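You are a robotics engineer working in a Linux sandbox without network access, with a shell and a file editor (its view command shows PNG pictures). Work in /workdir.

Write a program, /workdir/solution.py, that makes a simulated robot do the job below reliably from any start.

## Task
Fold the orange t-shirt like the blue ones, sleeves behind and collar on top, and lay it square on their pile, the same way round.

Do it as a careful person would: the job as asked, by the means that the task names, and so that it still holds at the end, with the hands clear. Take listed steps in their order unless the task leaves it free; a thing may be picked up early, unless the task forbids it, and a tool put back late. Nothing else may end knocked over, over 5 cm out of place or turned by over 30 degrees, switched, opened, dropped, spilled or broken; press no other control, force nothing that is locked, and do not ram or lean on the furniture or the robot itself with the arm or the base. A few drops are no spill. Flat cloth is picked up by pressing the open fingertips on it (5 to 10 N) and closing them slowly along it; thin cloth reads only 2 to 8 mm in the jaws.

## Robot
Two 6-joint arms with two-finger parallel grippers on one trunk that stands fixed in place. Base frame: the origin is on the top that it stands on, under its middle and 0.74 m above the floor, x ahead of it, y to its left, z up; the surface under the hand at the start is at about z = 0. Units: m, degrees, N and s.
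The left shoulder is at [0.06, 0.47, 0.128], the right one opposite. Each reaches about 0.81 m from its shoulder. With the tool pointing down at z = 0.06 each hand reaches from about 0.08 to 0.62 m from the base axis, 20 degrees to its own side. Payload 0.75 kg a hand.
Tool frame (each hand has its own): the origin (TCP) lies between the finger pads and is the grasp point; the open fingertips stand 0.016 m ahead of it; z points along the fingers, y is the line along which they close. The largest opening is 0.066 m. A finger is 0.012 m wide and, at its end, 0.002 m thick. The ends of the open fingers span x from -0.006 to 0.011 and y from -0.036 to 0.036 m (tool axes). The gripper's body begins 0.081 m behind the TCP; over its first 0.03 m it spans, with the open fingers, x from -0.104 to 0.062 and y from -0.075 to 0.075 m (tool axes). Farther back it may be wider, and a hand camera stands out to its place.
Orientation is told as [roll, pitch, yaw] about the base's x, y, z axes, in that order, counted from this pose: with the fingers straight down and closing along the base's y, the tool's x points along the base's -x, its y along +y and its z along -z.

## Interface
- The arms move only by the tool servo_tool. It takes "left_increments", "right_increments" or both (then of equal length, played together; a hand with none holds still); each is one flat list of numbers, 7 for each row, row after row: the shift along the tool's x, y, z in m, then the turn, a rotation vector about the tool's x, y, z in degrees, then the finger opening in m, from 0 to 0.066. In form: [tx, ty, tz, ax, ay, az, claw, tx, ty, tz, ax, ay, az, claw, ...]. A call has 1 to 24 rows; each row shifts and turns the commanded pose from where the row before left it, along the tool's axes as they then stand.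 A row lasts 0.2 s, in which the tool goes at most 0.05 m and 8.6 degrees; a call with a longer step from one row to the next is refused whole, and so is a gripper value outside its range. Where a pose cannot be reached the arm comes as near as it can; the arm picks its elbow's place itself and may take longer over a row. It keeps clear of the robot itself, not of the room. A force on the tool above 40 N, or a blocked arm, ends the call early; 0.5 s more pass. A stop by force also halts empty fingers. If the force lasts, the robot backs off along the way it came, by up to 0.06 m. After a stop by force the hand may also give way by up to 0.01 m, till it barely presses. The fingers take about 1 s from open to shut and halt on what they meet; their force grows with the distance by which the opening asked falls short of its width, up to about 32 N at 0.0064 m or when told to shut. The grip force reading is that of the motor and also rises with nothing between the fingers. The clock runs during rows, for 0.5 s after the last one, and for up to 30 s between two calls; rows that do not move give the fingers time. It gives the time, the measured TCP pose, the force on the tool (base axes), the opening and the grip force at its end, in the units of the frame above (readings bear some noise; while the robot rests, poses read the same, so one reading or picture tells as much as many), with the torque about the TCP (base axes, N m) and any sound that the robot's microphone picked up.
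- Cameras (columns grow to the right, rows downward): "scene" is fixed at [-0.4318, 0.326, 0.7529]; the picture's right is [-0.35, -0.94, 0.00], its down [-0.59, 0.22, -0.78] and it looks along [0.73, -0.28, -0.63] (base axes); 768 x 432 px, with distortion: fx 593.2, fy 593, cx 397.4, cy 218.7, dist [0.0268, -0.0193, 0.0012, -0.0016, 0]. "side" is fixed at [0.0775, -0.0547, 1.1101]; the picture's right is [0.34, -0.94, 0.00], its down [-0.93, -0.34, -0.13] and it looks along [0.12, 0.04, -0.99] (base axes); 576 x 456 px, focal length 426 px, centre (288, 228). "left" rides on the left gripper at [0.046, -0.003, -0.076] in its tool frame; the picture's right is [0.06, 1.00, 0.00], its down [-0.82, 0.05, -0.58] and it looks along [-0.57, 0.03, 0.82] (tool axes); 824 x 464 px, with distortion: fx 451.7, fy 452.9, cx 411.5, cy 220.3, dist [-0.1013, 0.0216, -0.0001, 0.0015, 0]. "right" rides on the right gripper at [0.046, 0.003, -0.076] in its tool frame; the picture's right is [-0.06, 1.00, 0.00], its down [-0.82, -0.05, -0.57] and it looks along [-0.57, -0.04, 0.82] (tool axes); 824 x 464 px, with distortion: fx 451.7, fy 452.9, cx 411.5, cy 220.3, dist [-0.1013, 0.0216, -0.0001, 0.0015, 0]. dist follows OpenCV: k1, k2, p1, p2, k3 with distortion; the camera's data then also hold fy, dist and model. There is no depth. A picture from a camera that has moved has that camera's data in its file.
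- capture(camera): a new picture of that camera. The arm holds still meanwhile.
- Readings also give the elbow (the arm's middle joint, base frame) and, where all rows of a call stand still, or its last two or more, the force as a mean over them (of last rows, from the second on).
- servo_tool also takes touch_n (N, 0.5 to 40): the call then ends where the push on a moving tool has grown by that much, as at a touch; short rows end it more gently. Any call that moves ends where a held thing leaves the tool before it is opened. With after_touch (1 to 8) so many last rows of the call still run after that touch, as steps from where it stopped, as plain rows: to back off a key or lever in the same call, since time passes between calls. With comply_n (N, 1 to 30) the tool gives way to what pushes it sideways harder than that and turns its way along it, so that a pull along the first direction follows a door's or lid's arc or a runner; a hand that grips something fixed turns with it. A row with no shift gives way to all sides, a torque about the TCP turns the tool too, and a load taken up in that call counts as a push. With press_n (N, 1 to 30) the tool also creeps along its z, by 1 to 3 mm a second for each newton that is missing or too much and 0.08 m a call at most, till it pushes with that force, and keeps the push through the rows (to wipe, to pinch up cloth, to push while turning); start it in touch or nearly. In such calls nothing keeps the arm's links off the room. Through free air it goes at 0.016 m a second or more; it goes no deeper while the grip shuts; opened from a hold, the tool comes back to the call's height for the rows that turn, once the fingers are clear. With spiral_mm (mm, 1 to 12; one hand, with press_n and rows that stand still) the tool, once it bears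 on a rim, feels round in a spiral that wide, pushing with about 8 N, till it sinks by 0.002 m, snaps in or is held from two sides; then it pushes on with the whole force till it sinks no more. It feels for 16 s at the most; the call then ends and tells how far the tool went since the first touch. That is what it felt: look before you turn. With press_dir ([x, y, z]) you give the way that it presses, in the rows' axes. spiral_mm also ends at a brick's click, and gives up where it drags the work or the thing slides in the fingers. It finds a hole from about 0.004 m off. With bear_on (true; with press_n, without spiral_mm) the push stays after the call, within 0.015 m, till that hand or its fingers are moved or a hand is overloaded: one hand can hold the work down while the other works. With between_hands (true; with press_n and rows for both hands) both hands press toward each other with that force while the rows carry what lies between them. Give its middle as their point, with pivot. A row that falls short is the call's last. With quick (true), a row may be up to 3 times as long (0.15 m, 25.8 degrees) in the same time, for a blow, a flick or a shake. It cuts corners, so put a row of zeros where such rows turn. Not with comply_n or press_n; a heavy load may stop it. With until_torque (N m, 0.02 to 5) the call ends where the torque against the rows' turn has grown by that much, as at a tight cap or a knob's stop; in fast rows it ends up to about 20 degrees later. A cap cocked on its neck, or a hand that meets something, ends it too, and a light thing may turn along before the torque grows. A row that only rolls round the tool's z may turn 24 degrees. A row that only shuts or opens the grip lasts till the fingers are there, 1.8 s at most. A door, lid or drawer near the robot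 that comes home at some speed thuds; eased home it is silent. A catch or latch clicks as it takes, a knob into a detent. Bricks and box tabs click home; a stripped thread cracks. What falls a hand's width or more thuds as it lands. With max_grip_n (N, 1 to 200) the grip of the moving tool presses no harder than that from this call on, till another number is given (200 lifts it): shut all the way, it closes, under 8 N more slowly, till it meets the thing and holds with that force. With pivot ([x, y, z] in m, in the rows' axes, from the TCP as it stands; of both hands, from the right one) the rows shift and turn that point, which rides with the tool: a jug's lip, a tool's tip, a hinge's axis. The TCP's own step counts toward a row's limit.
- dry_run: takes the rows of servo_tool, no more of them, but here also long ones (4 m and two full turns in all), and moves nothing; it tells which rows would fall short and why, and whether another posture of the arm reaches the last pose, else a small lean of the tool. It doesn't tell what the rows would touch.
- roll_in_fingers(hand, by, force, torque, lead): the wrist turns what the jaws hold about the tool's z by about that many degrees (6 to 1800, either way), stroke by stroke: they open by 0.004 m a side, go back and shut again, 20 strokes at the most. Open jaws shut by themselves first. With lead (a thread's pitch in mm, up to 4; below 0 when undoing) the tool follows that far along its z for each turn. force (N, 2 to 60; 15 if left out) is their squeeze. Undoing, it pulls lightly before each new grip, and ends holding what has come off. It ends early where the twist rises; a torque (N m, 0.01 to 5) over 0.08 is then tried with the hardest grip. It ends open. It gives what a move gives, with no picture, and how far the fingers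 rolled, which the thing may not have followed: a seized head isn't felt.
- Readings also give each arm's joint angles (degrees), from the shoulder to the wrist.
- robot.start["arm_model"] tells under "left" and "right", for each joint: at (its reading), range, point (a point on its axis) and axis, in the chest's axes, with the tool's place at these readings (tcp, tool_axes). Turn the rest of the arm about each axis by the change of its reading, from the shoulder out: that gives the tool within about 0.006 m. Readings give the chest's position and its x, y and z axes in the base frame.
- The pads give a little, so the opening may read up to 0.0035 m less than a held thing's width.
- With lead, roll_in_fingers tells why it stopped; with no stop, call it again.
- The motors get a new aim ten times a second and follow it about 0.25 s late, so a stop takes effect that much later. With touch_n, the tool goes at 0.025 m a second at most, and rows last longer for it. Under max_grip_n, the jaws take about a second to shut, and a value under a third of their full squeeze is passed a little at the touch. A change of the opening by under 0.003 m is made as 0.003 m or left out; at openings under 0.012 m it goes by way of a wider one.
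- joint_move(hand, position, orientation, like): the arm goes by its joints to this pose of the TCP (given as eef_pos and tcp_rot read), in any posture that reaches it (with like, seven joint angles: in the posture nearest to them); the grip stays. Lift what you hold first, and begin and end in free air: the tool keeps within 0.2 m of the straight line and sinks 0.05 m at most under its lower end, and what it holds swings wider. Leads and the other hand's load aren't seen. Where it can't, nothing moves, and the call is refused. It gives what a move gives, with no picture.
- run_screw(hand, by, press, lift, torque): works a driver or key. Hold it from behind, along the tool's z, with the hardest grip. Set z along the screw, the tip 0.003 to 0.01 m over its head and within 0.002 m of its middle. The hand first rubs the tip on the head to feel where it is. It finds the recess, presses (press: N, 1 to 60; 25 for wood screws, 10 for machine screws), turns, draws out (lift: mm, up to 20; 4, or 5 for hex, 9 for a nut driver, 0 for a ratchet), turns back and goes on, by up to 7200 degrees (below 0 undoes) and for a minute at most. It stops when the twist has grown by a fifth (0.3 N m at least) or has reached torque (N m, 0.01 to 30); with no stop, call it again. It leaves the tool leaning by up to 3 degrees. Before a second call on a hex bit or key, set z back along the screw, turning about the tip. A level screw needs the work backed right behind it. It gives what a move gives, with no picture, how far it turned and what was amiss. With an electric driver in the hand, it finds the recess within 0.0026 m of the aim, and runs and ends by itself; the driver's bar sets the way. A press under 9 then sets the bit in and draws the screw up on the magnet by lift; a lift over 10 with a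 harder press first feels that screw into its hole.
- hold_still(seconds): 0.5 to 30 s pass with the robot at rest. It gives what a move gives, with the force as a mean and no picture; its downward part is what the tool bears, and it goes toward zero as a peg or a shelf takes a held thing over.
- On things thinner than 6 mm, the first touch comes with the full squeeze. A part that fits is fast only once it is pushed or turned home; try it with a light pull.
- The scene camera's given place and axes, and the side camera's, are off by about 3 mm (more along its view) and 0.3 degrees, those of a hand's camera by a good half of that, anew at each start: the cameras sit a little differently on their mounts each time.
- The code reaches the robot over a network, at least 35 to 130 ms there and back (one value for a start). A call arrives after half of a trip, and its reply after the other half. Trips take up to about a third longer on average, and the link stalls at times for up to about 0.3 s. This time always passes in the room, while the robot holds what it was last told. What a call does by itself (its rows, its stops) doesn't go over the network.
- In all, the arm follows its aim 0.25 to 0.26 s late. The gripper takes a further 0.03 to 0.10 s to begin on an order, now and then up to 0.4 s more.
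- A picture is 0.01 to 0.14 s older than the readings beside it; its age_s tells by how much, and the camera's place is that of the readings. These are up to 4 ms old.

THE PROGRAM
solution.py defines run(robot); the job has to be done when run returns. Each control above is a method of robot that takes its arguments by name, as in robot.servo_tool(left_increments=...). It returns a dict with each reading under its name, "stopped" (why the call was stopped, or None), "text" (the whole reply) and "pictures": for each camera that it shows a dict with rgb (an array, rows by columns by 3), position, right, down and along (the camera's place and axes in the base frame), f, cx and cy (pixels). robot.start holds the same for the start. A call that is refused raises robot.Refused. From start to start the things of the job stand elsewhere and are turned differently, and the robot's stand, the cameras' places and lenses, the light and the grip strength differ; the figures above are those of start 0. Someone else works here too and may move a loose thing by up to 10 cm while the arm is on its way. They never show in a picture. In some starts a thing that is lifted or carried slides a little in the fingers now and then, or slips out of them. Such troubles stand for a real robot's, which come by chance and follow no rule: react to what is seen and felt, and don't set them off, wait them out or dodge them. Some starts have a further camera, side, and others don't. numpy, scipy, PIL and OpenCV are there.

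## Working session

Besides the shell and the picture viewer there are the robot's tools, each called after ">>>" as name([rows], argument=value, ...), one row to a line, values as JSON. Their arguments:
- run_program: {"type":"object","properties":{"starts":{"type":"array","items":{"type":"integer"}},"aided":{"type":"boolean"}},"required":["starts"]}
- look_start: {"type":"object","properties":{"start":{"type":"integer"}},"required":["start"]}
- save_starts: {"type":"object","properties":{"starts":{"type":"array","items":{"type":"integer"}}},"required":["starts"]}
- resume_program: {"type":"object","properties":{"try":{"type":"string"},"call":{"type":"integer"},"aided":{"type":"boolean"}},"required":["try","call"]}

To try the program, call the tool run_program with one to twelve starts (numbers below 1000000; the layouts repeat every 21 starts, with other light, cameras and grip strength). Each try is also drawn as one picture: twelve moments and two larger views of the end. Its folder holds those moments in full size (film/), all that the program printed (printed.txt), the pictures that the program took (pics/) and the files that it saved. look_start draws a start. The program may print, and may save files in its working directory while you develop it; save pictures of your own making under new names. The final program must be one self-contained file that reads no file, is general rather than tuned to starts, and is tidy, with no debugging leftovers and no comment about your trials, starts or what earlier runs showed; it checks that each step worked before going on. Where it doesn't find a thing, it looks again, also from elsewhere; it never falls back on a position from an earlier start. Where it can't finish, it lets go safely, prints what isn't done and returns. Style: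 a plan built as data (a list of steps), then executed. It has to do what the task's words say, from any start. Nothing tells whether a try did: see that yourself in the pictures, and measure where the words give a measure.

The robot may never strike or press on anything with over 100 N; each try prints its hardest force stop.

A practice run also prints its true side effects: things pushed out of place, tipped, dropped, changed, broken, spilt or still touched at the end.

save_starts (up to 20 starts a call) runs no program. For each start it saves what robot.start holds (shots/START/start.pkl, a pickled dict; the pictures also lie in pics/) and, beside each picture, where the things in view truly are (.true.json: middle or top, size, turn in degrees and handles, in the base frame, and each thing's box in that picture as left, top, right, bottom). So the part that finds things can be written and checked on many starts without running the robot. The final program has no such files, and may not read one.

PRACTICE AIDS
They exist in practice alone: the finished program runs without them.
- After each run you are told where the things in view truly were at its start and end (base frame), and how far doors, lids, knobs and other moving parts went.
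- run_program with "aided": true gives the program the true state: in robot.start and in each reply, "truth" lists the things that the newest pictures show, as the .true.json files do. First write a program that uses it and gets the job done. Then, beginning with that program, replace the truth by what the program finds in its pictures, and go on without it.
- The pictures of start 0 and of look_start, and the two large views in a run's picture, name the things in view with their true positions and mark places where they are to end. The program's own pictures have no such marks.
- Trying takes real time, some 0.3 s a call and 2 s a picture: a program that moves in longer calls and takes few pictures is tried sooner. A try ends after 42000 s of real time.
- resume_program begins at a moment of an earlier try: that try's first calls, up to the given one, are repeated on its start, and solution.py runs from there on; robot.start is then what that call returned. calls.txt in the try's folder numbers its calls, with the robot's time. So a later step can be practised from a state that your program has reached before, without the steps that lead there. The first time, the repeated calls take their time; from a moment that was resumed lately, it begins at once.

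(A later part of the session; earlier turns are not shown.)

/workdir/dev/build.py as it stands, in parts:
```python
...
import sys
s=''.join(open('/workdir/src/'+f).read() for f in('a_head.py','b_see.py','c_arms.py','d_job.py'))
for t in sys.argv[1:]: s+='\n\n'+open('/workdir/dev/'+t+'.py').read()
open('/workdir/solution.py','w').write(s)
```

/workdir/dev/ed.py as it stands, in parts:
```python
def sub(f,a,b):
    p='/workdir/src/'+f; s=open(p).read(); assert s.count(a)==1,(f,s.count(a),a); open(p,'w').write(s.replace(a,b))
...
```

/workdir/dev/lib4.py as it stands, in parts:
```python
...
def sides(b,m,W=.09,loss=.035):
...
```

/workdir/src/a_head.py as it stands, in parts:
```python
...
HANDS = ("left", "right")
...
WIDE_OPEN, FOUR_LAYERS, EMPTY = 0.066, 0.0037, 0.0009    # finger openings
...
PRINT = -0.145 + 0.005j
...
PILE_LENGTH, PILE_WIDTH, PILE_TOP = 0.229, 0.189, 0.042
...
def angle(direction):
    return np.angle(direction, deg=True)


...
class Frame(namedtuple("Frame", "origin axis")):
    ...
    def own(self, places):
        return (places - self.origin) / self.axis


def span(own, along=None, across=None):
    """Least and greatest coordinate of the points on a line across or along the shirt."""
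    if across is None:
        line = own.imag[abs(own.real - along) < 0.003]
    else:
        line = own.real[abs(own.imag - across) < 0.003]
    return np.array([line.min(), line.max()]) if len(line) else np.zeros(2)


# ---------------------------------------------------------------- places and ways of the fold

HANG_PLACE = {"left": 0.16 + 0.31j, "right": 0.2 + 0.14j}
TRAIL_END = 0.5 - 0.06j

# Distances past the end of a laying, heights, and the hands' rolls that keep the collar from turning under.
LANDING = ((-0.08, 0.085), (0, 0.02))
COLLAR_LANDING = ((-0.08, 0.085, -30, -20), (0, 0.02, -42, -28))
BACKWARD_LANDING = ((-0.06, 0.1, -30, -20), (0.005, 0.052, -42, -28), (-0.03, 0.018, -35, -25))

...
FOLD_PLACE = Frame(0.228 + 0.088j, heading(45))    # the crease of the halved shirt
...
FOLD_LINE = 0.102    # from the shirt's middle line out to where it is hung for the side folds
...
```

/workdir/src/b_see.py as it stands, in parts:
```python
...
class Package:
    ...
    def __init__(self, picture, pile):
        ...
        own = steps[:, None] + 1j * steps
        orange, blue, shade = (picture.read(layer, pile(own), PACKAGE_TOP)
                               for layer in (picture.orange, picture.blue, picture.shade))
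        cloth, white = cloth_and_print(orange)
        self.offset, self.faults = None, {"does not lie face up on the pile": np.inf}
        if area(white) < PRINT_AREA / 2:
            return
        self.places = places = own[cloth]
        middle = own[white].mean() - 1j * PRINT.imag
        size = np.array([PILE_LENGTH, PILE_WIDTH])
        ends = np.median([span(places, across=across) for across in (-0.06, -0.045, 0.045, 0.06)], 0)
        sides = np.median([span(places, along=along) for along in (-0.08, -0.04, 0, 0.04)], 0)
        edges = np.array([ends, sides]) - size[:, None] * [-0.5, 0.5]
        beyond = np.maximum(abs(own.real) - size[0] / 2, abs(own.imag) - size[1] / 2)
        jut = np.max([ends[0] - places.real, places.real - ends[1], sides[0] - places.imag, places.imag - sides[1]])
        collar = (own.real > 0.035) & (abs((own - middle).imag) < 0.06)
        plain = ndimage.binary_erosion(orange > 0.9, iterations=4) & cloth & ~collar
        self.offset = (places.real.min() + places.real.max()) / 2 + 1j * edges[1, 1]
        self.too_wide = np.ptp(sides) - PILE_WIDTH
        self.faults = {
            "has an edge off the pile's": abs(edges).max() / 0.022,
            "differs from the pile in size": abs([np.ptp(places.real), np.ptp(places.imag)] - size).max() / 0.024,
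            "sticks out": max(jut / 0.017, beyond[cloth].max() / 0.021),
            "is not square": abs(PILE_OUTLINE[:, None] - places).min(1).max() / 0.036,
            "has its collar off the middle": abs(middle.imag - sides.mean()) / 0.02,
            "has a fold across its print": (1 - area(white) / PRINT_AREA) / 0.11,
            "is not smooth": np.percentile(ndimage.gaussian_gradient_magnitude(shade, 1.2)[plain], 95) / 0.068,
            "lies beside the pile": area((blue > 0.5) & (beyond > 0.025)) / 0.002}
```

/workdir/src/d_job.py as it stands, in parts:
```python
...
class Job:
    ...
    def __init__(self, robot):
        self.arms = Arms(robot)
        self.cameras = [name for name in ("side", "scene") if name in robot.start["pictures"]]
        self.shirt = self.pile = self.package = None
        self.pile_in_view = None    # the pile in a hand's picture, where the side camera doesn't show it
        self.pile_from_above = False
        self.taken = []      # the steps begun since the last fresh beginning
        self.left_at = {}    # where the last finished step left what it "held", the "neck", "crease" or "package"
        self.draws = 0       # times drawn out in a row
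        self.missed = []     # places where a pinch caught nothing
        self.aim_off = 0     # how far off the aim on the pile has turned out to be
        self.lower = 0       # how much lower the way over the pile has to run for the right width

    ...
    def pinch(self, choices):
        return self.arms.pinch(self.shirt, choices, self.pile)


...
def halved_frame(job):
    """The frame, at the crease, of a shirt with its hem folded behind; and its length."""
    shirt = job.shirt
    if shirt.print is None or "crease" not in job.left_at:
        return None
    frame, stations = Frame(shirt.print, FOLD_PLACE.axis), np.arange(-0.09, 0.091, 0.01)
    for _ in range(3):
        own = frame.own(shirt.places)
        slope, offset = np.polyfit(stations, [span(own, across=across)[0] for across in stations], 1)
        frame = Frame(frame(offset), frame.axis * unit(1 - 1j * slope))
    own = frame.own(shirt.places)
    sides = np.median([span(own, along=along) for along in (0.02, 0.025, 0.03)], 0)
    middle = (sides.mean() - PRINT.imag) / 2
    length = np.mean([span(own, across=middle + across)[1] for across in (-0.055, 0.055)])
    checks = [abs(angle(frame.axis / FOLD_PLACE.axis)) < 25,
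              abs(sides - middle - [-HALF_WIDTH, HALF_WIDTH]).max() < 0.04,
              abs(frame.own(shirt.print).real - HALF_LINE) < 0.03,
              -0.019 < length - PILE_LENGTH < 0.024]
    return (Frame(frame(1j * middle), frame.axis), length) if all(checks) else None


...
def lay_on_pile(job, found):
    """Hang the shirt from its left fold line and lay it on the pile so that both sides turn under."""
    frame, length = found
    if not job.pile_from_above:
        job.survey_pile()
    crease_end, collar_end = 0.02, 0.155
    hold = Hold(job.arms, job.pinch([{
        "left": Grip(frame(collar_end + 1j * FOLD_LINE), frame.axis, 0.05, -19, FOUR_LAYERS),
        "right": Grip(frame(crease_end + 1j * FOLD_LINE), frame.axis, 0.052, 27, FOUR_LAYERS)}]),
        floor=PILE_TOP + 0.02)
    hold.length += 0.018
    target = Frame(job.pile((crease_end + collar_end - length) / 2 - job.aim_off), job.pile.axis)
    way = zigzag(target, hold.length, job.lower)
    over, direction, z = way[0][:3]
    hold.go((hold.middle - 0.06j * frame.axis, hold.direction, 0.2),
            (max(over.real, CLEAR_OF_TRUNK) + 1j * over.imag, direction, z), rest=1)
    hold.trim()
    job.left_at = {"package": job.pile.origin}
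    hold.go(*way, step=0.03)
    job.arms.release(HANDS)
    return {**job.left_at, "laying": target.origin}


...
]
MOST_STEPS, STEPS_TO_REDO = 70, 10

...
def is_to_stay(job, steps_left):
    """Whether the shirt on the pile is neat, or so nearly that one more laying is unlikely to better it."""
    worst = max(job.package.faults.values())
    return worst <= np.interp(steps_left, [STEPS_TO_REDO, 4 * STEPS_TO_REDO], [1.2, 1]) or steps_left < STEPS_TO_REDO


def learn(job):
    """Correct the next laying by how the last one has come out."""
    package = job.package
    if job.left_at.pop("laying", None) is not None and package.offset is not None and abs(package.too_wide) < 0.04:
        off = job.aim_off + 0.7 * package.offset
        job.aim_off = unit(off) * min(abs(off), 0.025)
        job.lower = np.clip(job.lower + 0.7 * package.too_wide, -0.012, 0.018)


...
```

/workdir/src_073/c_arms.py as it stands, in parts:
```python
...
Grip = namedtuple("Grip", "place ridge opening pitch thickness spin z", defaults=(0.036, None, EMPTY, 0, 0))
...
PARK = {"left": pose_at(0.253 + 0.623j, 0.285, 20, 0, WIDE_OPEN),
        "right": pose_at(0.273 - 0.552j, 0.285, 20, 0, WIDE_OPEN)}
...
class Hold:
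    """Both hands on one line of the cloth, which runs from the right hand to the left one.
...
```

```bash
cd /workdir/dev; cat > /tmp/p2.py <<'E'
import sys; sys.path.insert(0,'/workdir/dev')
from ed import *
sub('a_head.py','''    return np.array([line.min(), line.max()]) if len(line) else np.zeros(2)
''','''    return np.array([line.min(), line.max()]) if len(line) else np.zeros(2)


def notch(own, middle):
    """How far to the left of a middle the shirt's upper edge dips between the tips of its collar."""
    across = np.arange(-0.11, 0.11, 0.002)
    edge = [span(own, across=middle + station)[1] for station in across]
    necks, halves = np.mgrid[-0.05:0.051:0.002, 0.036:0.057:0.002].reshape(2, -1, 1)
    tips, between = (np.interp(necks + halves * shares, across, edge).mean(1)
                     for shares in ([-1, 1], np.linspace(-0.5, 0.5, 11)))
    return necks.item(np.argmax(tips - between))
''')
sub('b_see.py','''        middle = own[white].mean() - 1j * PRINT.imag
''','')
sub('b_see.py','''        collar = (own.real > 0.035) & (abs((own - middle).imag) < 0.06)
''','''        self.collar = notch(places, sides.mean())
        collar = (own.real > 0.035) & (abs(own.imag - sides.mean() - self.collar) < 0.06)
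''')
sub('b_see.py','abs(middle.imag - sides.mean()) / 0.02,','abs(self.collar) / 0.023,')
sub('d_job.py','''        self.lower = 0 ''','''        self.collar_off = 0  # how far left of where it was meant to the collar has come to lie
        self.lower = 0 ''')
sub('d_job.py','''    """The frame, at the crease, of a shirt with its hem folded behind; and its length."""''',
'''    """The frame, at the crease, of a shirt with its hem folded behind; its length; and how far left its neck is."""''')
sub('d_job.py','''    checks = [abs(angle(frame.axis / FOLD_PLACE.axis)) < 25,
''','''    neck = notch(own, middle)
    checks = [abs(angle(frame.axis / FOLD_PLACE.axis)) < 25,
              abs(neck) < 0.029,
''')
sub('d_job.py','frame.axis), length) if all(checks)','frame.axis), length, neck) if all(checks)')
sub('d_job.py','''    frame, length = found
''','''    frame, length, neck = found
''')
between('d_job.py','''    crease_end, collar_end = 0.02, 0.155''','''    hold.length += 0.018''','''    shift = np.clip(neck + job.collar_off, -0.025, 0.022)
    crease_end, collar_end = 0.02, 0.155
    left, right = frame(np.array([collar_end, crease_end]) + 1j * (FOLD_LINE + shift * np.array([0.75, 0.35])))
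    grips = {"left": Grip(left, left - right, 0.05, -19, FOUR_LAYERS),
             "right": Grip(right, left - right, 0.052, 27, FOUR_LAYERS)}
    hold = Hold(job.arms, job.pinch([grips]), floor=PILE_TOP + 0.02)
''')
sub('d_job.py','''        job.lower = np.clip(''','''        job.collar_off = np.clip(job.collar_off + 0.6 * package.collar, -0.018, 0.018)
        job.lower = np.clip(''')
sub('d_job.py','MOST_STEPS, STEPS_TO_REDO = 70, 10','MOST_STEPS, STEPS_TO_REDO = 70, 13')
sub('d_job.py','4 * STEPS_TO_REDO]','3 * STEPS_TO_REDO]')
E
python3 /tmp/p2.py; python3 build.py; python3 t50.py 073 072 | cut -c1-10,48- | awk '{print $1,$10,$11,$14,$15}' | paste - - - -; python3 build.py tail; python3 fake2.py | grep -E '>>|Error|Trace' | head -20
cat > rb.py <<'E'
_Job=Job
class Job(_Job):
    def __init__(s,robot):
        super().__init__(robot); s.cameras=['side','scene']; s.left_at={'held':.485+.18j,'shoulders':.485+.18j,'neck':.535+.18j}
        for h in HANDS: s.arms.sent[h]=PARK[h].copy()
        s.arms.astray.clear()
MOST_STEPS=5
E
python3 build.py tail rb
```

```text
073:4203 0.74 mid -0.04 smo	073:4203 0.83 mid -0.41 smo	073:4205 mid 0.26 smo 0.85	073:4206 0.51 mid 0.48 smo
073:4207 0.74 mid 0.67 smo	073:4207 0.78 mid 1.49 smo	073:4207 0.82 mid 1.49 smo	073:4209 0.46 mid 0.48 smo
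073:4209 mid 0.35 smo 0.68	073:4209 mid 0.26 smo 0.86	073:4209 0.66 mid 0.34 smo	073:4210 0.46 mid -0.36 smo
073:4210 0.58 mid -0.03 smo	073:4210 0.63 mid -0.75 smo	073:4211 mid 0.70 smo 0.67	073:4213 0.26 mid 0.30 smo
073:4214 0.68 mid 0.12 smo	073:4214 mid 0.61 smo 0.75	073:4215 0.76 mid 0.45 smo	073:4215 0.80 mid 1.28 smo
073:4215 0.58 mid 1.17 smo	073:4215 0.54 mid 0.24 smo	073:4215 0.41 mid 0.07 smo	073:4216 mid 0.78 smo 0.91
073:4217 mid 1.39 smo 0.61	072:2100 0.63 mid 0.54 smo	072:2101 0.31 mid 0.47 smo	072:2101 mid 0.17 smo 0.64
072:2101 0.29 mid 0.58 smo	072:2102 0.44 mid 0.95 smo	072:2104 0.24 mid 0.04 smo	072:2105 0.66 mid 1.43 smo
072:2105 1.11 mid 0.20 smo	072:2108 mid 0.09 smo 0.81	072:2108 mid 0.00 smo 0.76	072:2108 mid 0.17 smo 0.77
072:2111 1.21 mid 1.18 smo	072:2112 0.76 mid -0.06 smo	072:2112 0.30 mid 0.98 smo	072:2112 0.72 mid 0.00 smo
072:2118 0.68 mid 0.38 smo	072:2119 mid 0.26 smo 0.72	072:2120 0.51 mid 0.01 smo	
>> #5 t=1.3 draw the shirt out
>> #19 t=20.5 open it by its ends
>> #37 t=37.5 lay it across by a shoulder
>> #55 t=55.9 turn it over
>> #76 t=81.1 open it by hem and sleeve
>> #94 t=98.9 draw the shirt out
>> #108 t=117.3 draw the shirt out
>> #127 t=139.9 draw the shirt out
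>> #146 t=162.5 draw the shirt out
>> #165 t=185.1 draw the shirt out
>> #184 t=207.7 draw the shirt out
>> #203 t=230.3 open it by its ends
>> #203 t=230.3   the place to pinch is out of reach
>> #203 t=230.3 draw the shirt out
>> #222 t=252.9 open it by its ends
>> #222 t=252.9   the place to pinch is out of reach
>> #222 t=252.9 draw the shirt out
>> #241 t=275.5 open it by its ends
>> #241 t=275.5   the place to pinch is out of reach
>> #241 t=275.5 draw the shirt out
```

```bash
cd /workdir; ls; wc -l src/*.py solution.py; ls dev | head -100
```

```text
__pycache__
dev
log.txt
pics
runs
shots
solution.py
src
src_036
src_037
src_038
src_051
src_059
src_061
src_069
src_070
src_072
src_073
start0
view
   165 src/a_head.py
   253 src/b_see.py
   401 src/c_arms.py
   498 src/d_job.py
  1399 solution.py
  2716 total
build.py
e10.py
e11.py
e14.py
e15.py
e16.py
e18.py
e20.py
e22.py
e23.py
e24.py
e29.py
e30.py
e31.py
e32.py
e33.py
e34.py
e35.py
e36.py
e37.py
e38.py
e39.py
e40.py
e8.py
e9.py
ed.py
fake.py
fake2.py
fake3.py
film.py
gv.py
hang.py
hb.py
hv.py
hv2.py
lib0.py
lib1.py
lib2.py
lib3.py
lib4.py
lib5.py
lib6.py
log.txt
logwrap.py
looks.py
lv.py
lz.py
mont.py
noside.py
pack.py
piles.py
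pk.py
rb.py
rs.py
sheet.py
short.py
sleeves.pkl
story.py
story2.py
strip.py
sum.sh
sv.py
t1.py
t10.py
t11.py
t12.py
t13.py
t14.py
t15.py
t16.py
t17.py
t18.py
t19.py
t2.py
t20.py
t21.py
t22.py
t23.py
t24.py
t25.py
t26.py
t27.py
t28.py
t29.py
t3.py
t30.py
t31.py
t32.py
t33.py
t34.py
t35.py
t36.py
t37.py
t38.py
t39.py
t4.py
t40.py
t41.py
t42.py
t43.py
```

>>> look_start(start=6300)

```text
time: 0.0
left_eef_pos: [0.3336, 0.3518, 0.2774]
left_tcp_rot: [0.4, 1.0, -0.1]
left_wrist_force: [1.1, -0.3, -0.5]
left_wrist_torque: [-0.03, -0.01, 0.0]
left_opening: 0.066
left_gripper_force: 0.1
left_joint angles: [23.3, -10.3, 0.0, 92.0, 0.1, 99.4, 23.2]
left_elbow: [0.0648, 0.4679, 0.4341]
right_eef_pos: [0.3947, -0.4696, 0.202]
right_tcp_rot: [-0.1, 1.1, 0.4]
right_wrist_force: [-0.1, -0.2, -0.2]
right_wrist_torque: [0.05, -0.01, 0.01]
right_opening: 0.066
right_gripper_force: 0.2
right_joint angles: [0.1, -3.7, 0.0, 99.3, -0.1, 85.6, -0.3]
right_elbow: [0.1, -0.4701, 0.4309]
chest position: [0.0, 0.0001, 0.1279]
chest axes: [[1.0, 0.0, 0.0], [0.0, 1.0, 0.0], [0.0, 0.0, 1.0]]
pictures: runs/078_start6300/pics/000_scene.png, runs/078_start6300/pics/000_right.png, runs/078_start6300/pics/000_left.png, runs/078_start6300/pics/000_side.png
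```

```bash
cd /workdir; cat src/a_head.py src/b_see.py
```

```text
"""Fold the orange t-shirt and lay it on the pile of blue ones.

The heap is drawn out long and opened by its ends until the neck shows.  The
shirt is then spread face up by its shoulders, hung over its middle line and laid
down with the hem behind, and at last laid on the pile in a sideways zigzag that
turns both sleeves under.  A look from above comes before every step, and the
step is chosen by what it shows.

Units are metres and degrees; places on the table are complex numbers x + iy.
"""
from collections import namedtuple
from contextlib import suppress

import cv2
import numpy as np
from scipy import ndimage
from scipy.optimize import minimize
from scipy.spatial.distance import cdist
from scipy.spatial.transform import Rotation

HANDS = ("left", "right")
TRUNK = 0j
SHOULDER = {"left": 0.06 + 0.47j, "right": 0.06 - 0.47j}
SHOULDER_Z, UPPER_ARM, FOREARM, WRIST_TO_TIP = 0.128, 0.306, 0.3, 0.216
TCP_TO_TIP = np.array([0.0025, 0.0, 0.016])
CAMERA_TO_TIP = np.array([-0.0435, 0.0, 0.092])
CAMERA_DOWN = np.array([36, -11, 160])    # the tilt, lean and spin at which a hand's camera looks down
TOOL_DOWN = Rotation.from_euler("y", 180, degrees=True)
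WIDE_OPEN, FOUR_LAYERS, EMPTY = 0.066, 0.0037, 0.0009    # finger openings
SAG = 0.02          # how far a hand sinks for each metre that it reaches out
SPIN_LIMIT = 160
FAR_LIMIT = 0.57    # the hands' bodies stay short of this x
CLEAR_OF_TRUNK = 0.21    # the x at which both hands pass the trunk
WORK_MIDDLE = 0.31 + 0.15j

# The shirt, as lengths towards the collar + i * lengths to the left of the neck's middle.
HALF_WIDTH, SLEEVE_OUT = 0.147, 0.165
PRINT = -0.145 + 0.005j
NECK = np.array([-0.032 - 0.098j, -0.052j, -0.010 - 0.028j, -0.013, -0.010 + 0.028j,
                 0.052j, -0.032 + 0.098j])
SLEEVE = np.array([-0.010 + 0.028j, 0.052j, -0.05 + 0.135j, -0.125 + 0.228j, -0.2 + 0.165j])
HEM = np.array([0.1 + 0.149j, 0.149j, -0.149j, 0.1 - 0.149j])    # from the hem's middle
SHOULDER_PINCH = -0.081 + 0.143j
COLLAR_RUN, SHOULDER_RUN, SLEEVE_RUN = 0.088, 0.15, 0.175    # along the outline from the neck's middle

# A folded shirt, from its middle.
PILE_LENGTH, PILE_WIDTH, PILE_TOP = 0.229, 0.189, 0.042
PILE_SIDE = np.array([0.102, 0.105 + 0.028j, 0.1145 + 0.052j, 0.092 + 0.0945j,
                      -0.108 + 0.0945j, -0.1145 + 0.088j])
PILE_OUTLINE = np.r_[PILE_SIDE, PILE_SIDE[::-1].conj(), PILE_SIDE[0]]
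FAR_CORNERS = np.array([PILE_SIDE[3].conj(), PILE_SIDE[3]])
PACKAGE_TOP = PILE_TOP + 0.012    # where the outline of the orange shirt lies when it is on the pile
PRINT_AREA = 0.0041


class Trouble(Exception):
    """A step did not go as it should."""


class OutOfReach(Trouble):
    """A step cannot be begun as the shirt lies; nothing has moved."""


# ---------------------------------------------------------------- plane geometry

def heading(degrees):
    return np.exp(1j * np.radians(degrees))


def angle(direction):
    return np.angle(direction, deg=True)


def unit(direction):
    return direction / (abs(direction) + 1e-12)


def wrap(degrees):
    return (degrees + 180) % 360 - 180


def raised(places, z):
    """Places on the table as points at the height z."""
    places = np.asarray(places)
    return np.stack([places.real, places.imag, np.broadcast_to(z, places.shape)], -1)


def below(points):
    points = np.asarray(points)
    return points[..., 0] + 1j * points[..., 1]


def spaced(line, step):
    """Points at even steps along a polyline."""
    run = np.r_[0, np.cumsum(abs(np.diff(line)))]
    return np.interp(np.arange(0, run[-1], step), run, line)


class Frame(namedtuple("Frame", "origin axis")):
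    """A shirt's own coordinates: towards the collar + i * to the left."""

    def __call__(self, own):
        return self.origin + self.axis * own

    def own(self, places):
        return (places - self.origin) / self.axis


def span(own, along=None, across=None):
    """Least and greatest coordinate of the points on a line across or along the shirt."""
    if across is None:
        line = own.imag[abs(own.real - along) < 0.003]
    else:
        line = own.real[abs(own.imag - across) < 0.003]
    return np.array([line.min(), line.max()]) if len(line) else np.zeros(2)


def notch(own, middle):
    """How far to the left of a middle the shirt's upper edge dips between the tips of its collar."""
    across = np.arange(-0.11, 0.11, 0.002)
    edge = [span(own, across=middle + station)[1] for station in across]
    necks, halves = np.mgrid[-0.05:0.051:0.002, 0.036:0.057:0.002].reshape(2, -1, 1)
    tips, between = (np.interp(necks + halves * shares, across, edge).mean(1)
                     for shares in ([-1, 1], np.linspace(-0.5, 0.5, 11)))
    return necks.item(np.argmax(tips - between))


# ---------------------------------------------------------------- places and ways of the fold

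HANG_PLACE = {"left": 0.16 + 0.31j, "right": 0.2 + 0.14j}
TRAIL_END = 0.5 - 0.06j

# Distances past the end of a laying, heights, and the hands' rolls that keep the collar from turning under.
LANDING = ((-0.08, 0.085), (0, 0.02))
COLLAR_LANDING = ((-0.08, 0.085, -30, -20), (0, 0.02, -42, -28))
BACKWARD_LANDING = ((-0.06, 0.1, -30, -20), (0.005, 0.052, -42, -28), (-0.03, 0.018, -35, -25))

PILE_SEARCH = (0.2 - 0.2j, 0.35 - 0.3j, 0.35 - 0.05j)
CLOSE_UP = PILE_TOP + 0.14    # a hand camera's height for a close look at the pile
FOLD_PLACE = Frame(0.228 + 0.088j, heading(45))    # the crease of the halved shirt
HALF_LINE = 0.069    # from the print's middle down to the crease
FOLD_LINE = 0.102    # from the shirt's middle line out to where it is hung for the side folds

# The hands' way over the pile: towards the collar, the left and the right hand to the left of the
# pile's middle, height over the pile, the left and the right hand's roll, and the right hand's rise.
SHORT_DRAG = np.array([[0.005, 0.095, 0.09, 0.315, 0, 0, 0],
                       [-0.002, 0.035, 0.035, 0.277, 0, 0, 0],
                       [-0.009, -0.03, -0.03, 0.256, 0, 0, 0],
                       [-0.012, -0.03, -0.085, 0.212, 0, 0, 0],
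                       [-0.01, -0.03, -0.108, 0.138, 0, 0, 0.013],
                       [-0.008, -0.03, -0.083, 0.113, 0, 0, 0.017],
                       [-0.006, 0, -0.02, 0.09, -15, 0, 0.017],
                       [-0.003, 0.045, 0.042, 0.05, -35, -5, 0.008],
                       [0.002, 0.075, 0.083, 0.022, -45, -10, 0]])
LONG_DRAG = np.array([[0.006, 0.1, 0.085, 0.305, 0, 0, 0],
                      [0.001, 0.04, 0.04, 0.262, 0, 0, 0],
                      [-0.004, -0.035, -0.035, 0.237, 0, 0, 0],
                      [-0.002, -0.095, -0.108, 0.182, 0, 0, 0],
                      [0, -0.1, -0.14, 0.135, 0, 0, 0],
                      [0.002, -0.082, -0.103, 0.135, 0, 0, 0],
                      [0.002, -0.026, -0.035, 0.118, 0, 0, 0],
                      [0.003, 0.04, 0.042, 0.066, -35, -5, 0],
                      [0.004, 0.069, 0.078, 0.022, -45, -10, 0]])


# ---------------------------------------------------------------- pictures

CELL, CORNER, CELLS = 0.002, -0.11 - 0.5j, (345, 560)
GRID = CORNER + CELL * (np.arange(CELLS[0])[:, None] + 1j * np.arange(CELLS[1]))
OUTLINE_STEP = 0.004


def on_grid(layer, places):
    """A layer of the table's grid, read at any places."""
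    cell = (np.asarray(places) - CORNER) / CELL
    return ndimage.map_coordinates(layer, [cell.real, cell.imag], order=1, output=float)


def grown(mask, distance):
    if not mask.any():
        return mask
    return ndimage.distance_transform_edt(~mask) <= distance / CELL


def largest(mask):
    labels, count = ndimage.label(mask)
    return labels == 1 + np.argmax(np.bincount(labels.ravel())[1:]) if count else mask


def unseen(layer):
    """The hidden parts of a layer; shadows along an edge are too thin to count."""
    return grown(~grown(abs(layer) > 0.5, 0.01), 0.016)


def filled(layer, other):
    """A layer with its unseen parts taken from another."""
    return np.where(unseen(layer) & (abs(other) > abs(layer)), other, layer)


class Picture:
    """A picture in which orange and blue are 1, other things -1, and the dark robot 0."""

    def __init__(self, data):
        self.data = data
        self.position = np.array(data["position"], float)
        self.axes = np.array([data["right"], data["down"], data["along"]], float)
        rgb = cv2.GaussianBlur(data["rgb"].astype(np.float32), (0, 0), 0.6)
        light = rgb.sum(-1)
        warmth = (1.5 * rgb[..., 0] - 0.5 * light) / (light + 30)
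        grey, coloured = abs(warmth) < 0.06, (warmth > 0.2) | (warmth < -0.12)
        table = max(np.percentile(light[grey], 85) if grey.any() else 0,
                    1.7 * np.median(light[coloured]) if coloured.any() else 0)
        bright = light > 0.52 * table
        if (grey & bright).any():
            warmth -= np.median(warmth[grey & bright])
        orange = (warmth > 0.15) & (light > 0.15 * table)
        blue = (warmth < -0.095) & (light > 0.1 * table)
        self.orange = np.where(orange, 1, -1.0 * (bright | blue)).astype(np.float32)
        self.blue = np.where(blue, 1, -1.0 * bright).astype(np.float32) * ~orange
        self.shade = np.log(data["rgb"][..., 0] + 5.0)

    def read(self, layer, places, z):
        """What a layer shows at places at the height z; 0 outside the picture."""
        x, y, depth = np.moveaxis((raised(places, z) - self.position) @ self.axes.T, -1, 0)
        x, y = x / np.maximum(depth, 1e-3), y / np.maximum(depth, 1e-3)
        r = x * x + y * y
        k1, k2, p1, p2, k3 = self.data.get("dist", (0,) * 5)
        gain = 1 + k1 * r + k2 * r ** 2 + k3 * r ** 3
        column = (x * gain + 2 * p1 * x * y + p2 * (r + 2 * x * x)) * self.data["f"]
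        row = (y * gain + p1 * (r + 2 * y * y) + 2 * p2 * x * y) * self.data.get("fy", self.data["f"])
        pixel = [row + self.data["cy"], column + self.data["cx"]]
        return ndimage.map_coordinates(layer, pixel, order=1) * (r < 2)

    def covers(self, places, z):
        return self.read(self.shade, places, z).all()

    def align(self, reference, z):
        """Turn a hand's camera, whose aim reads some degrees off, to agree with a map of the shirt."""
        seen = self.read(self.orange, GRID, z)
        shirt = largest(seen > 0.5)
        rim = grown(shirt, 0.012) & grown(seen < -0.5, 0.012) & (abs(seen) > 0.5)
        if rim.sum() < 300:
            return
        rays, sign = raised(GRID[rim][::4], z) - self.position, np.sign(seen[rim][::4])

        def misfit(turn, layer):
            turned = Rotation.from_rotvec(turn, degrees=True).apply(rays)
            hits = below(self.position + turned * (z - self.position[2]) / turned[:, 2:])
            return 0.0005 * np.dot(turn, turn) - np.mean(sign * on_grid(layer, hits))

        coarse, fine = (ndimage.gaussian_filter(reference, blur) for blur in (3, 1.2))
        turns = np.mgrid[-6:7, -6:7, -4:5:4].reshape(3, -1).T
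        turn = min(turns, key=lambda turn: misfit(turn, coarse))
        turn = minimize(misfit, turn, (fine,), "Nelder-Mead",
                        options={"initial_simplex": turn + np.eye(4, 3), "xatol": 0.05}).x
        self.axes = Rotation.from_rotvec(turn, degrees=True).apply(self.axes)

    def shift_of(self, layer, reference, place, z, radius=0.05):
        """How far a layer lies from its map around a place, and how well the two then agree."""
        reach, play = round(1.4 * radius / CELL), 15

        def patch(size):
            steps = CELL * np.arange(-size, size + 1)
            return place + steps[:, None] + 1j * steps

        seen = self.read(layer, patch(reach), z) * np.exp(-abs(patch(reach) - place) ** 2 / radius ** 2)
        known = on_grid(reference, patch(reach + play))
        score = cv2.matchTemplate(known.astype(np.float32), seen.astype(np.float32), cv2.TM_CCORR)
        shifts = place - patch(play)
        best = np.argmax(score - 1.2e5 * abs(shifts) ** 2)
        return shifts.flat[best], score.flat[best] / (abs(seen).sum() + 1)


def area(cells):
    return np.count_nonzero(cells) * CELL ** 2


def cloth_and_print(seen):
    """The cells of a map that belong to the orange shirt, and those of its white print."""
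    orange = largest(ndimage.binary_closing(seen > 0))
    cloth = ndimage.binary_fill_holes(orange)
    return cloth, ndimage.binary_opening(cloth & ~orange & (seen < -0.5), iterations=2)


class Shirt:
    """The orange shirt as seen from above."""

    def __init__(self, seen):
        self.seen = seen
        self.mask, white = cloth_and_print(seen)
        if area(self.mask) < 0.008:
            raise Trouble("the orange shirt is not in sight")
        self.places, self.white = GRID[self.mask], GRID[white]
        self.print = self.white.mean() if 0.6 < area(white) / PRINT_AREA < 1.45 else None
        smooth = ndimage.gaussian_filter(self.mask.astype(float), 1) > 0.5
        contours = cv2.findContours(smooth.astype(np.uint8), cv2.RETR_EXTERNAL, cv2.CHAIN_APPROX_NONE)[0]
        columns, rows = max(contours, key=len)[:, 0].T
        line = ndimage.gaussian_filter1d(GRID[rows, columns], 1.5, mode="wrap")
        if (line.conj() * np.roll(line, -1)).imag.sum() < 0:
            line = line[::-1]
        self.outline = line = spaced(np.r_[line, line[0]], OUTLINE_STEP)
        before, after = np.roll(line, 6), np.roll(line, -6)
        self.sharpness = ((before - line) / unit(after - before)).imag

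    def inside(self, place, depth=0.02):
        """The place that far in from a point of the outline."""
        near = self.places[abs(self.places - place) < 0.04]
        return place + depth * unit(near.mean() - place)

    def nearest(self, place):
        return self.outline[np.argmin(abs(self.outline - place))]

    def match(self, shape):
        """For each point of the outline, how far the stretch from there on is from a shape, and its frame."""
        shape = spaced(shape, OUTLINE_STEP)
        count, middle = len(self.outline), shape.mean()
        stretch = self.outline[(np.arange(count)[:, None] + np.arange(len(shape))) % count]
        turn = unit(stretch @ (shape - middle).conj())
        origin = stretch.mean(1) - turn * middle
        misfit = np.sqrt(np.mean(abs(stretch - origin[:, None] - turn[:, None] * shape) ** 2, 1))
        return misfit, list(map(Frame, origin, turn))

    def best_match(self, shape):
        misfit, frames = self.match(shape)
        return misfit.min(), frames[misfit.argmin()]

    def corner(self, score):
        """The point of the outline with the best score, sharp corners preferred."""
        return self.outline[np.argmax(score + 2.5 * self.sharpness)]

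    def extreme(self, frame, direction):
        """The corner that lies farthest in a direction of a frame."""
        return self.corner((frame.own(self.outline) / heading(direction)).real)

    def neck(self, expected):
        """The outline, begun where it is most like the neck's middle near a place, and how far from it it is."""
        half = round(abs(np.diff(NECK)).sum() / 2 / OUTLINE_STEP)
        misfit = np.roll(self.match(NECK)[0], half) + (abs(self.outline - expected) > 0.08)
        return np.roll(self.outline, -np.argmin(misfit)), misfit.min()


def fit_pile(picture, guess, reach, turn):
    """The pile's frame near a guess, and the share of its outline that the picture confirms."""
    own = spaced(PILE_OUTLINE, 0.008)
    outward = -1j * unit(np.roll(own, -1) - np.roll(own, 1))

    def edges(pose, blur):
        frame = Frame(pose[0] + 1j * pose[1], heading(300 * pose[2]))
        places, normals = frame(own), frame.axis * outward
        facing = ((below(picture.position) - places) / normals).real > 0
        depths = blur * np.array([[-1.5], [-0.9], [-0.3], [0.3], [0.9], [1.5]])
        blue = picture.read(picture.blue, places + depths * normals, np.where(facing, 0.006, PILE_TOP - 0.004))
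        return frame, (blue[:3].mean(0) - blue[3:].mean(0)) / 2

    def misfit(pose, blur):
        return -edges(pose, blur)[1].mean()

    steps, turns = np.arange(-reach, reach + 1e-6, 0.015), np.arange(-turn, turn + 1, 10)
    poses = [(guess.origin.real + x, guess.origin.imag + y, (angle(guess.axis) + t) / 300)
             for x in steps for y in steps for t in turns]
    pose = np.array(min(poses, key=lambda pose: misfit(pose, 0.015)))
    for blur in (0.012, 0.005):
        pose = minimize(misfit, pose, (blur,), "Nelder-Mead",
                        options={"initial_simplex": pose + blur * np.eye(4, 3), "xatol": 3e-4}).x
    frame, found = edges(pose, 0.008)
    return frame, np.mean(found > 0.4)


def find_pile(picture):
    """The frame of the blue pile in a picture, or None."""
    blue = largest(picture.read(picture.blue, GRID, PILE_TOP) > 0.5)
    if area(blue) < 0.01:
        return None
    frame, confirmed = fit_pile(picture, Frame(GRID[blue].mean(), 1), 0.06, 50)
    return frame if confirmed > 0.33 else None


def pile_shift(picture, pile, place, radius):
    """How far the pile's edges around a place lie off its frame in a hand's picture."""
    own = pile.own(GRID)
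    collar_end = np.interp(abs(own.imag), PILE_SIDE[:4].imag, PILE_SIDE[:4].real)
    inside = (abs(own.imag) < PILE_WIDTH / 2) & (own.real > -PILE_LENGTH / 2) & (own.real < collar_end)
    return picture.shift_of(picture.blue, 2.0 * inside - 1, place, PILE_TOP - 0.004, radius)[0]


class Package:
    """The shirt on the pile: how far off it lies, and its faults, each as a share of what is allowed."""

    def __init__(self, picture, pile):
        steps = np.arange(-0.2, 0.2, CELL)
        own = steps[:, None] + 1j * steps
        orange, blue, shade = (picture.read(layer, pile(own), PACKAGE_TOP)
                               for layer in (picture.orange, picture.blue, picture.shade))
        cloth, white = cloth_and_print(orange)
        self.offset, self.faults = None, {"does not lie face up on the pile": np.inf}
        if area(white) < PRINT_AREA / 2:
            return
        self.places = places = own[cloth]
        size = np.array([PILE_LENGTH, PILE_WIDTH])
        ends = np.median([span(places, across=across) for across in (-0.06, -0.045, 0.045, 0.06)], 0)
        sides = np.median([span(places, along=along) for along in (-0.08, -0.04, 0, 0.04)], 0)
        edges = np.array([ends, sides]) - size[:, None] * [-0.5, 0.5]
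        beyond = np.maximum(abs(own.real) - size[0] / 2, abs(own.imag) - size[1] / 2)
        jut = np.max([ends[0] - places.real, places.real - ends[1], sides[0] - places.imag, places.imag - sides[1]])
        self.collar = notch(places, sides.mean())
        collar = (own.real > 0.035) & (abs(own.imag - sides.mean() - self.collar) < 0.06)
        plain = ndimage.binary_erosion(orange > 0.9, iterations=4) & cloth & ~collar
        self.offset = (places.real.min() + places.real.max()) / 2 + 1j * edges[1, 1]
        self.too_wide = np.ptp(sides) - PILE_WIDTH
        self.faults = {
            "has an edge off the pile's": abs(edges).max() / 0.022,
            "differs from the pile in size": abs([np.ptp(places.real), np.ptp(places.imag)] - size).max() / 0.024,
            "sticks out": max(jut / 0.017, beyond[cloth].max() / 0.021),
            "is not square": abs(PILE_OUTLINE[:, None] - places).min(1).max() / 0.036,
            "has its collar off the middle": abs(self.collar) / 0.023,
            "has a fold across its print": (1 - area(white) / PRINT_AREA) / 0.11,
            "is not smooth": np.percentile(ndimage.gaussian_gradient_magnitude(shade, 1.2)[plain], 95) / 0.068,
            "lies beside the pile": area((blue > 0.5) & (beyond > 0.025)) / 0.002}
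```

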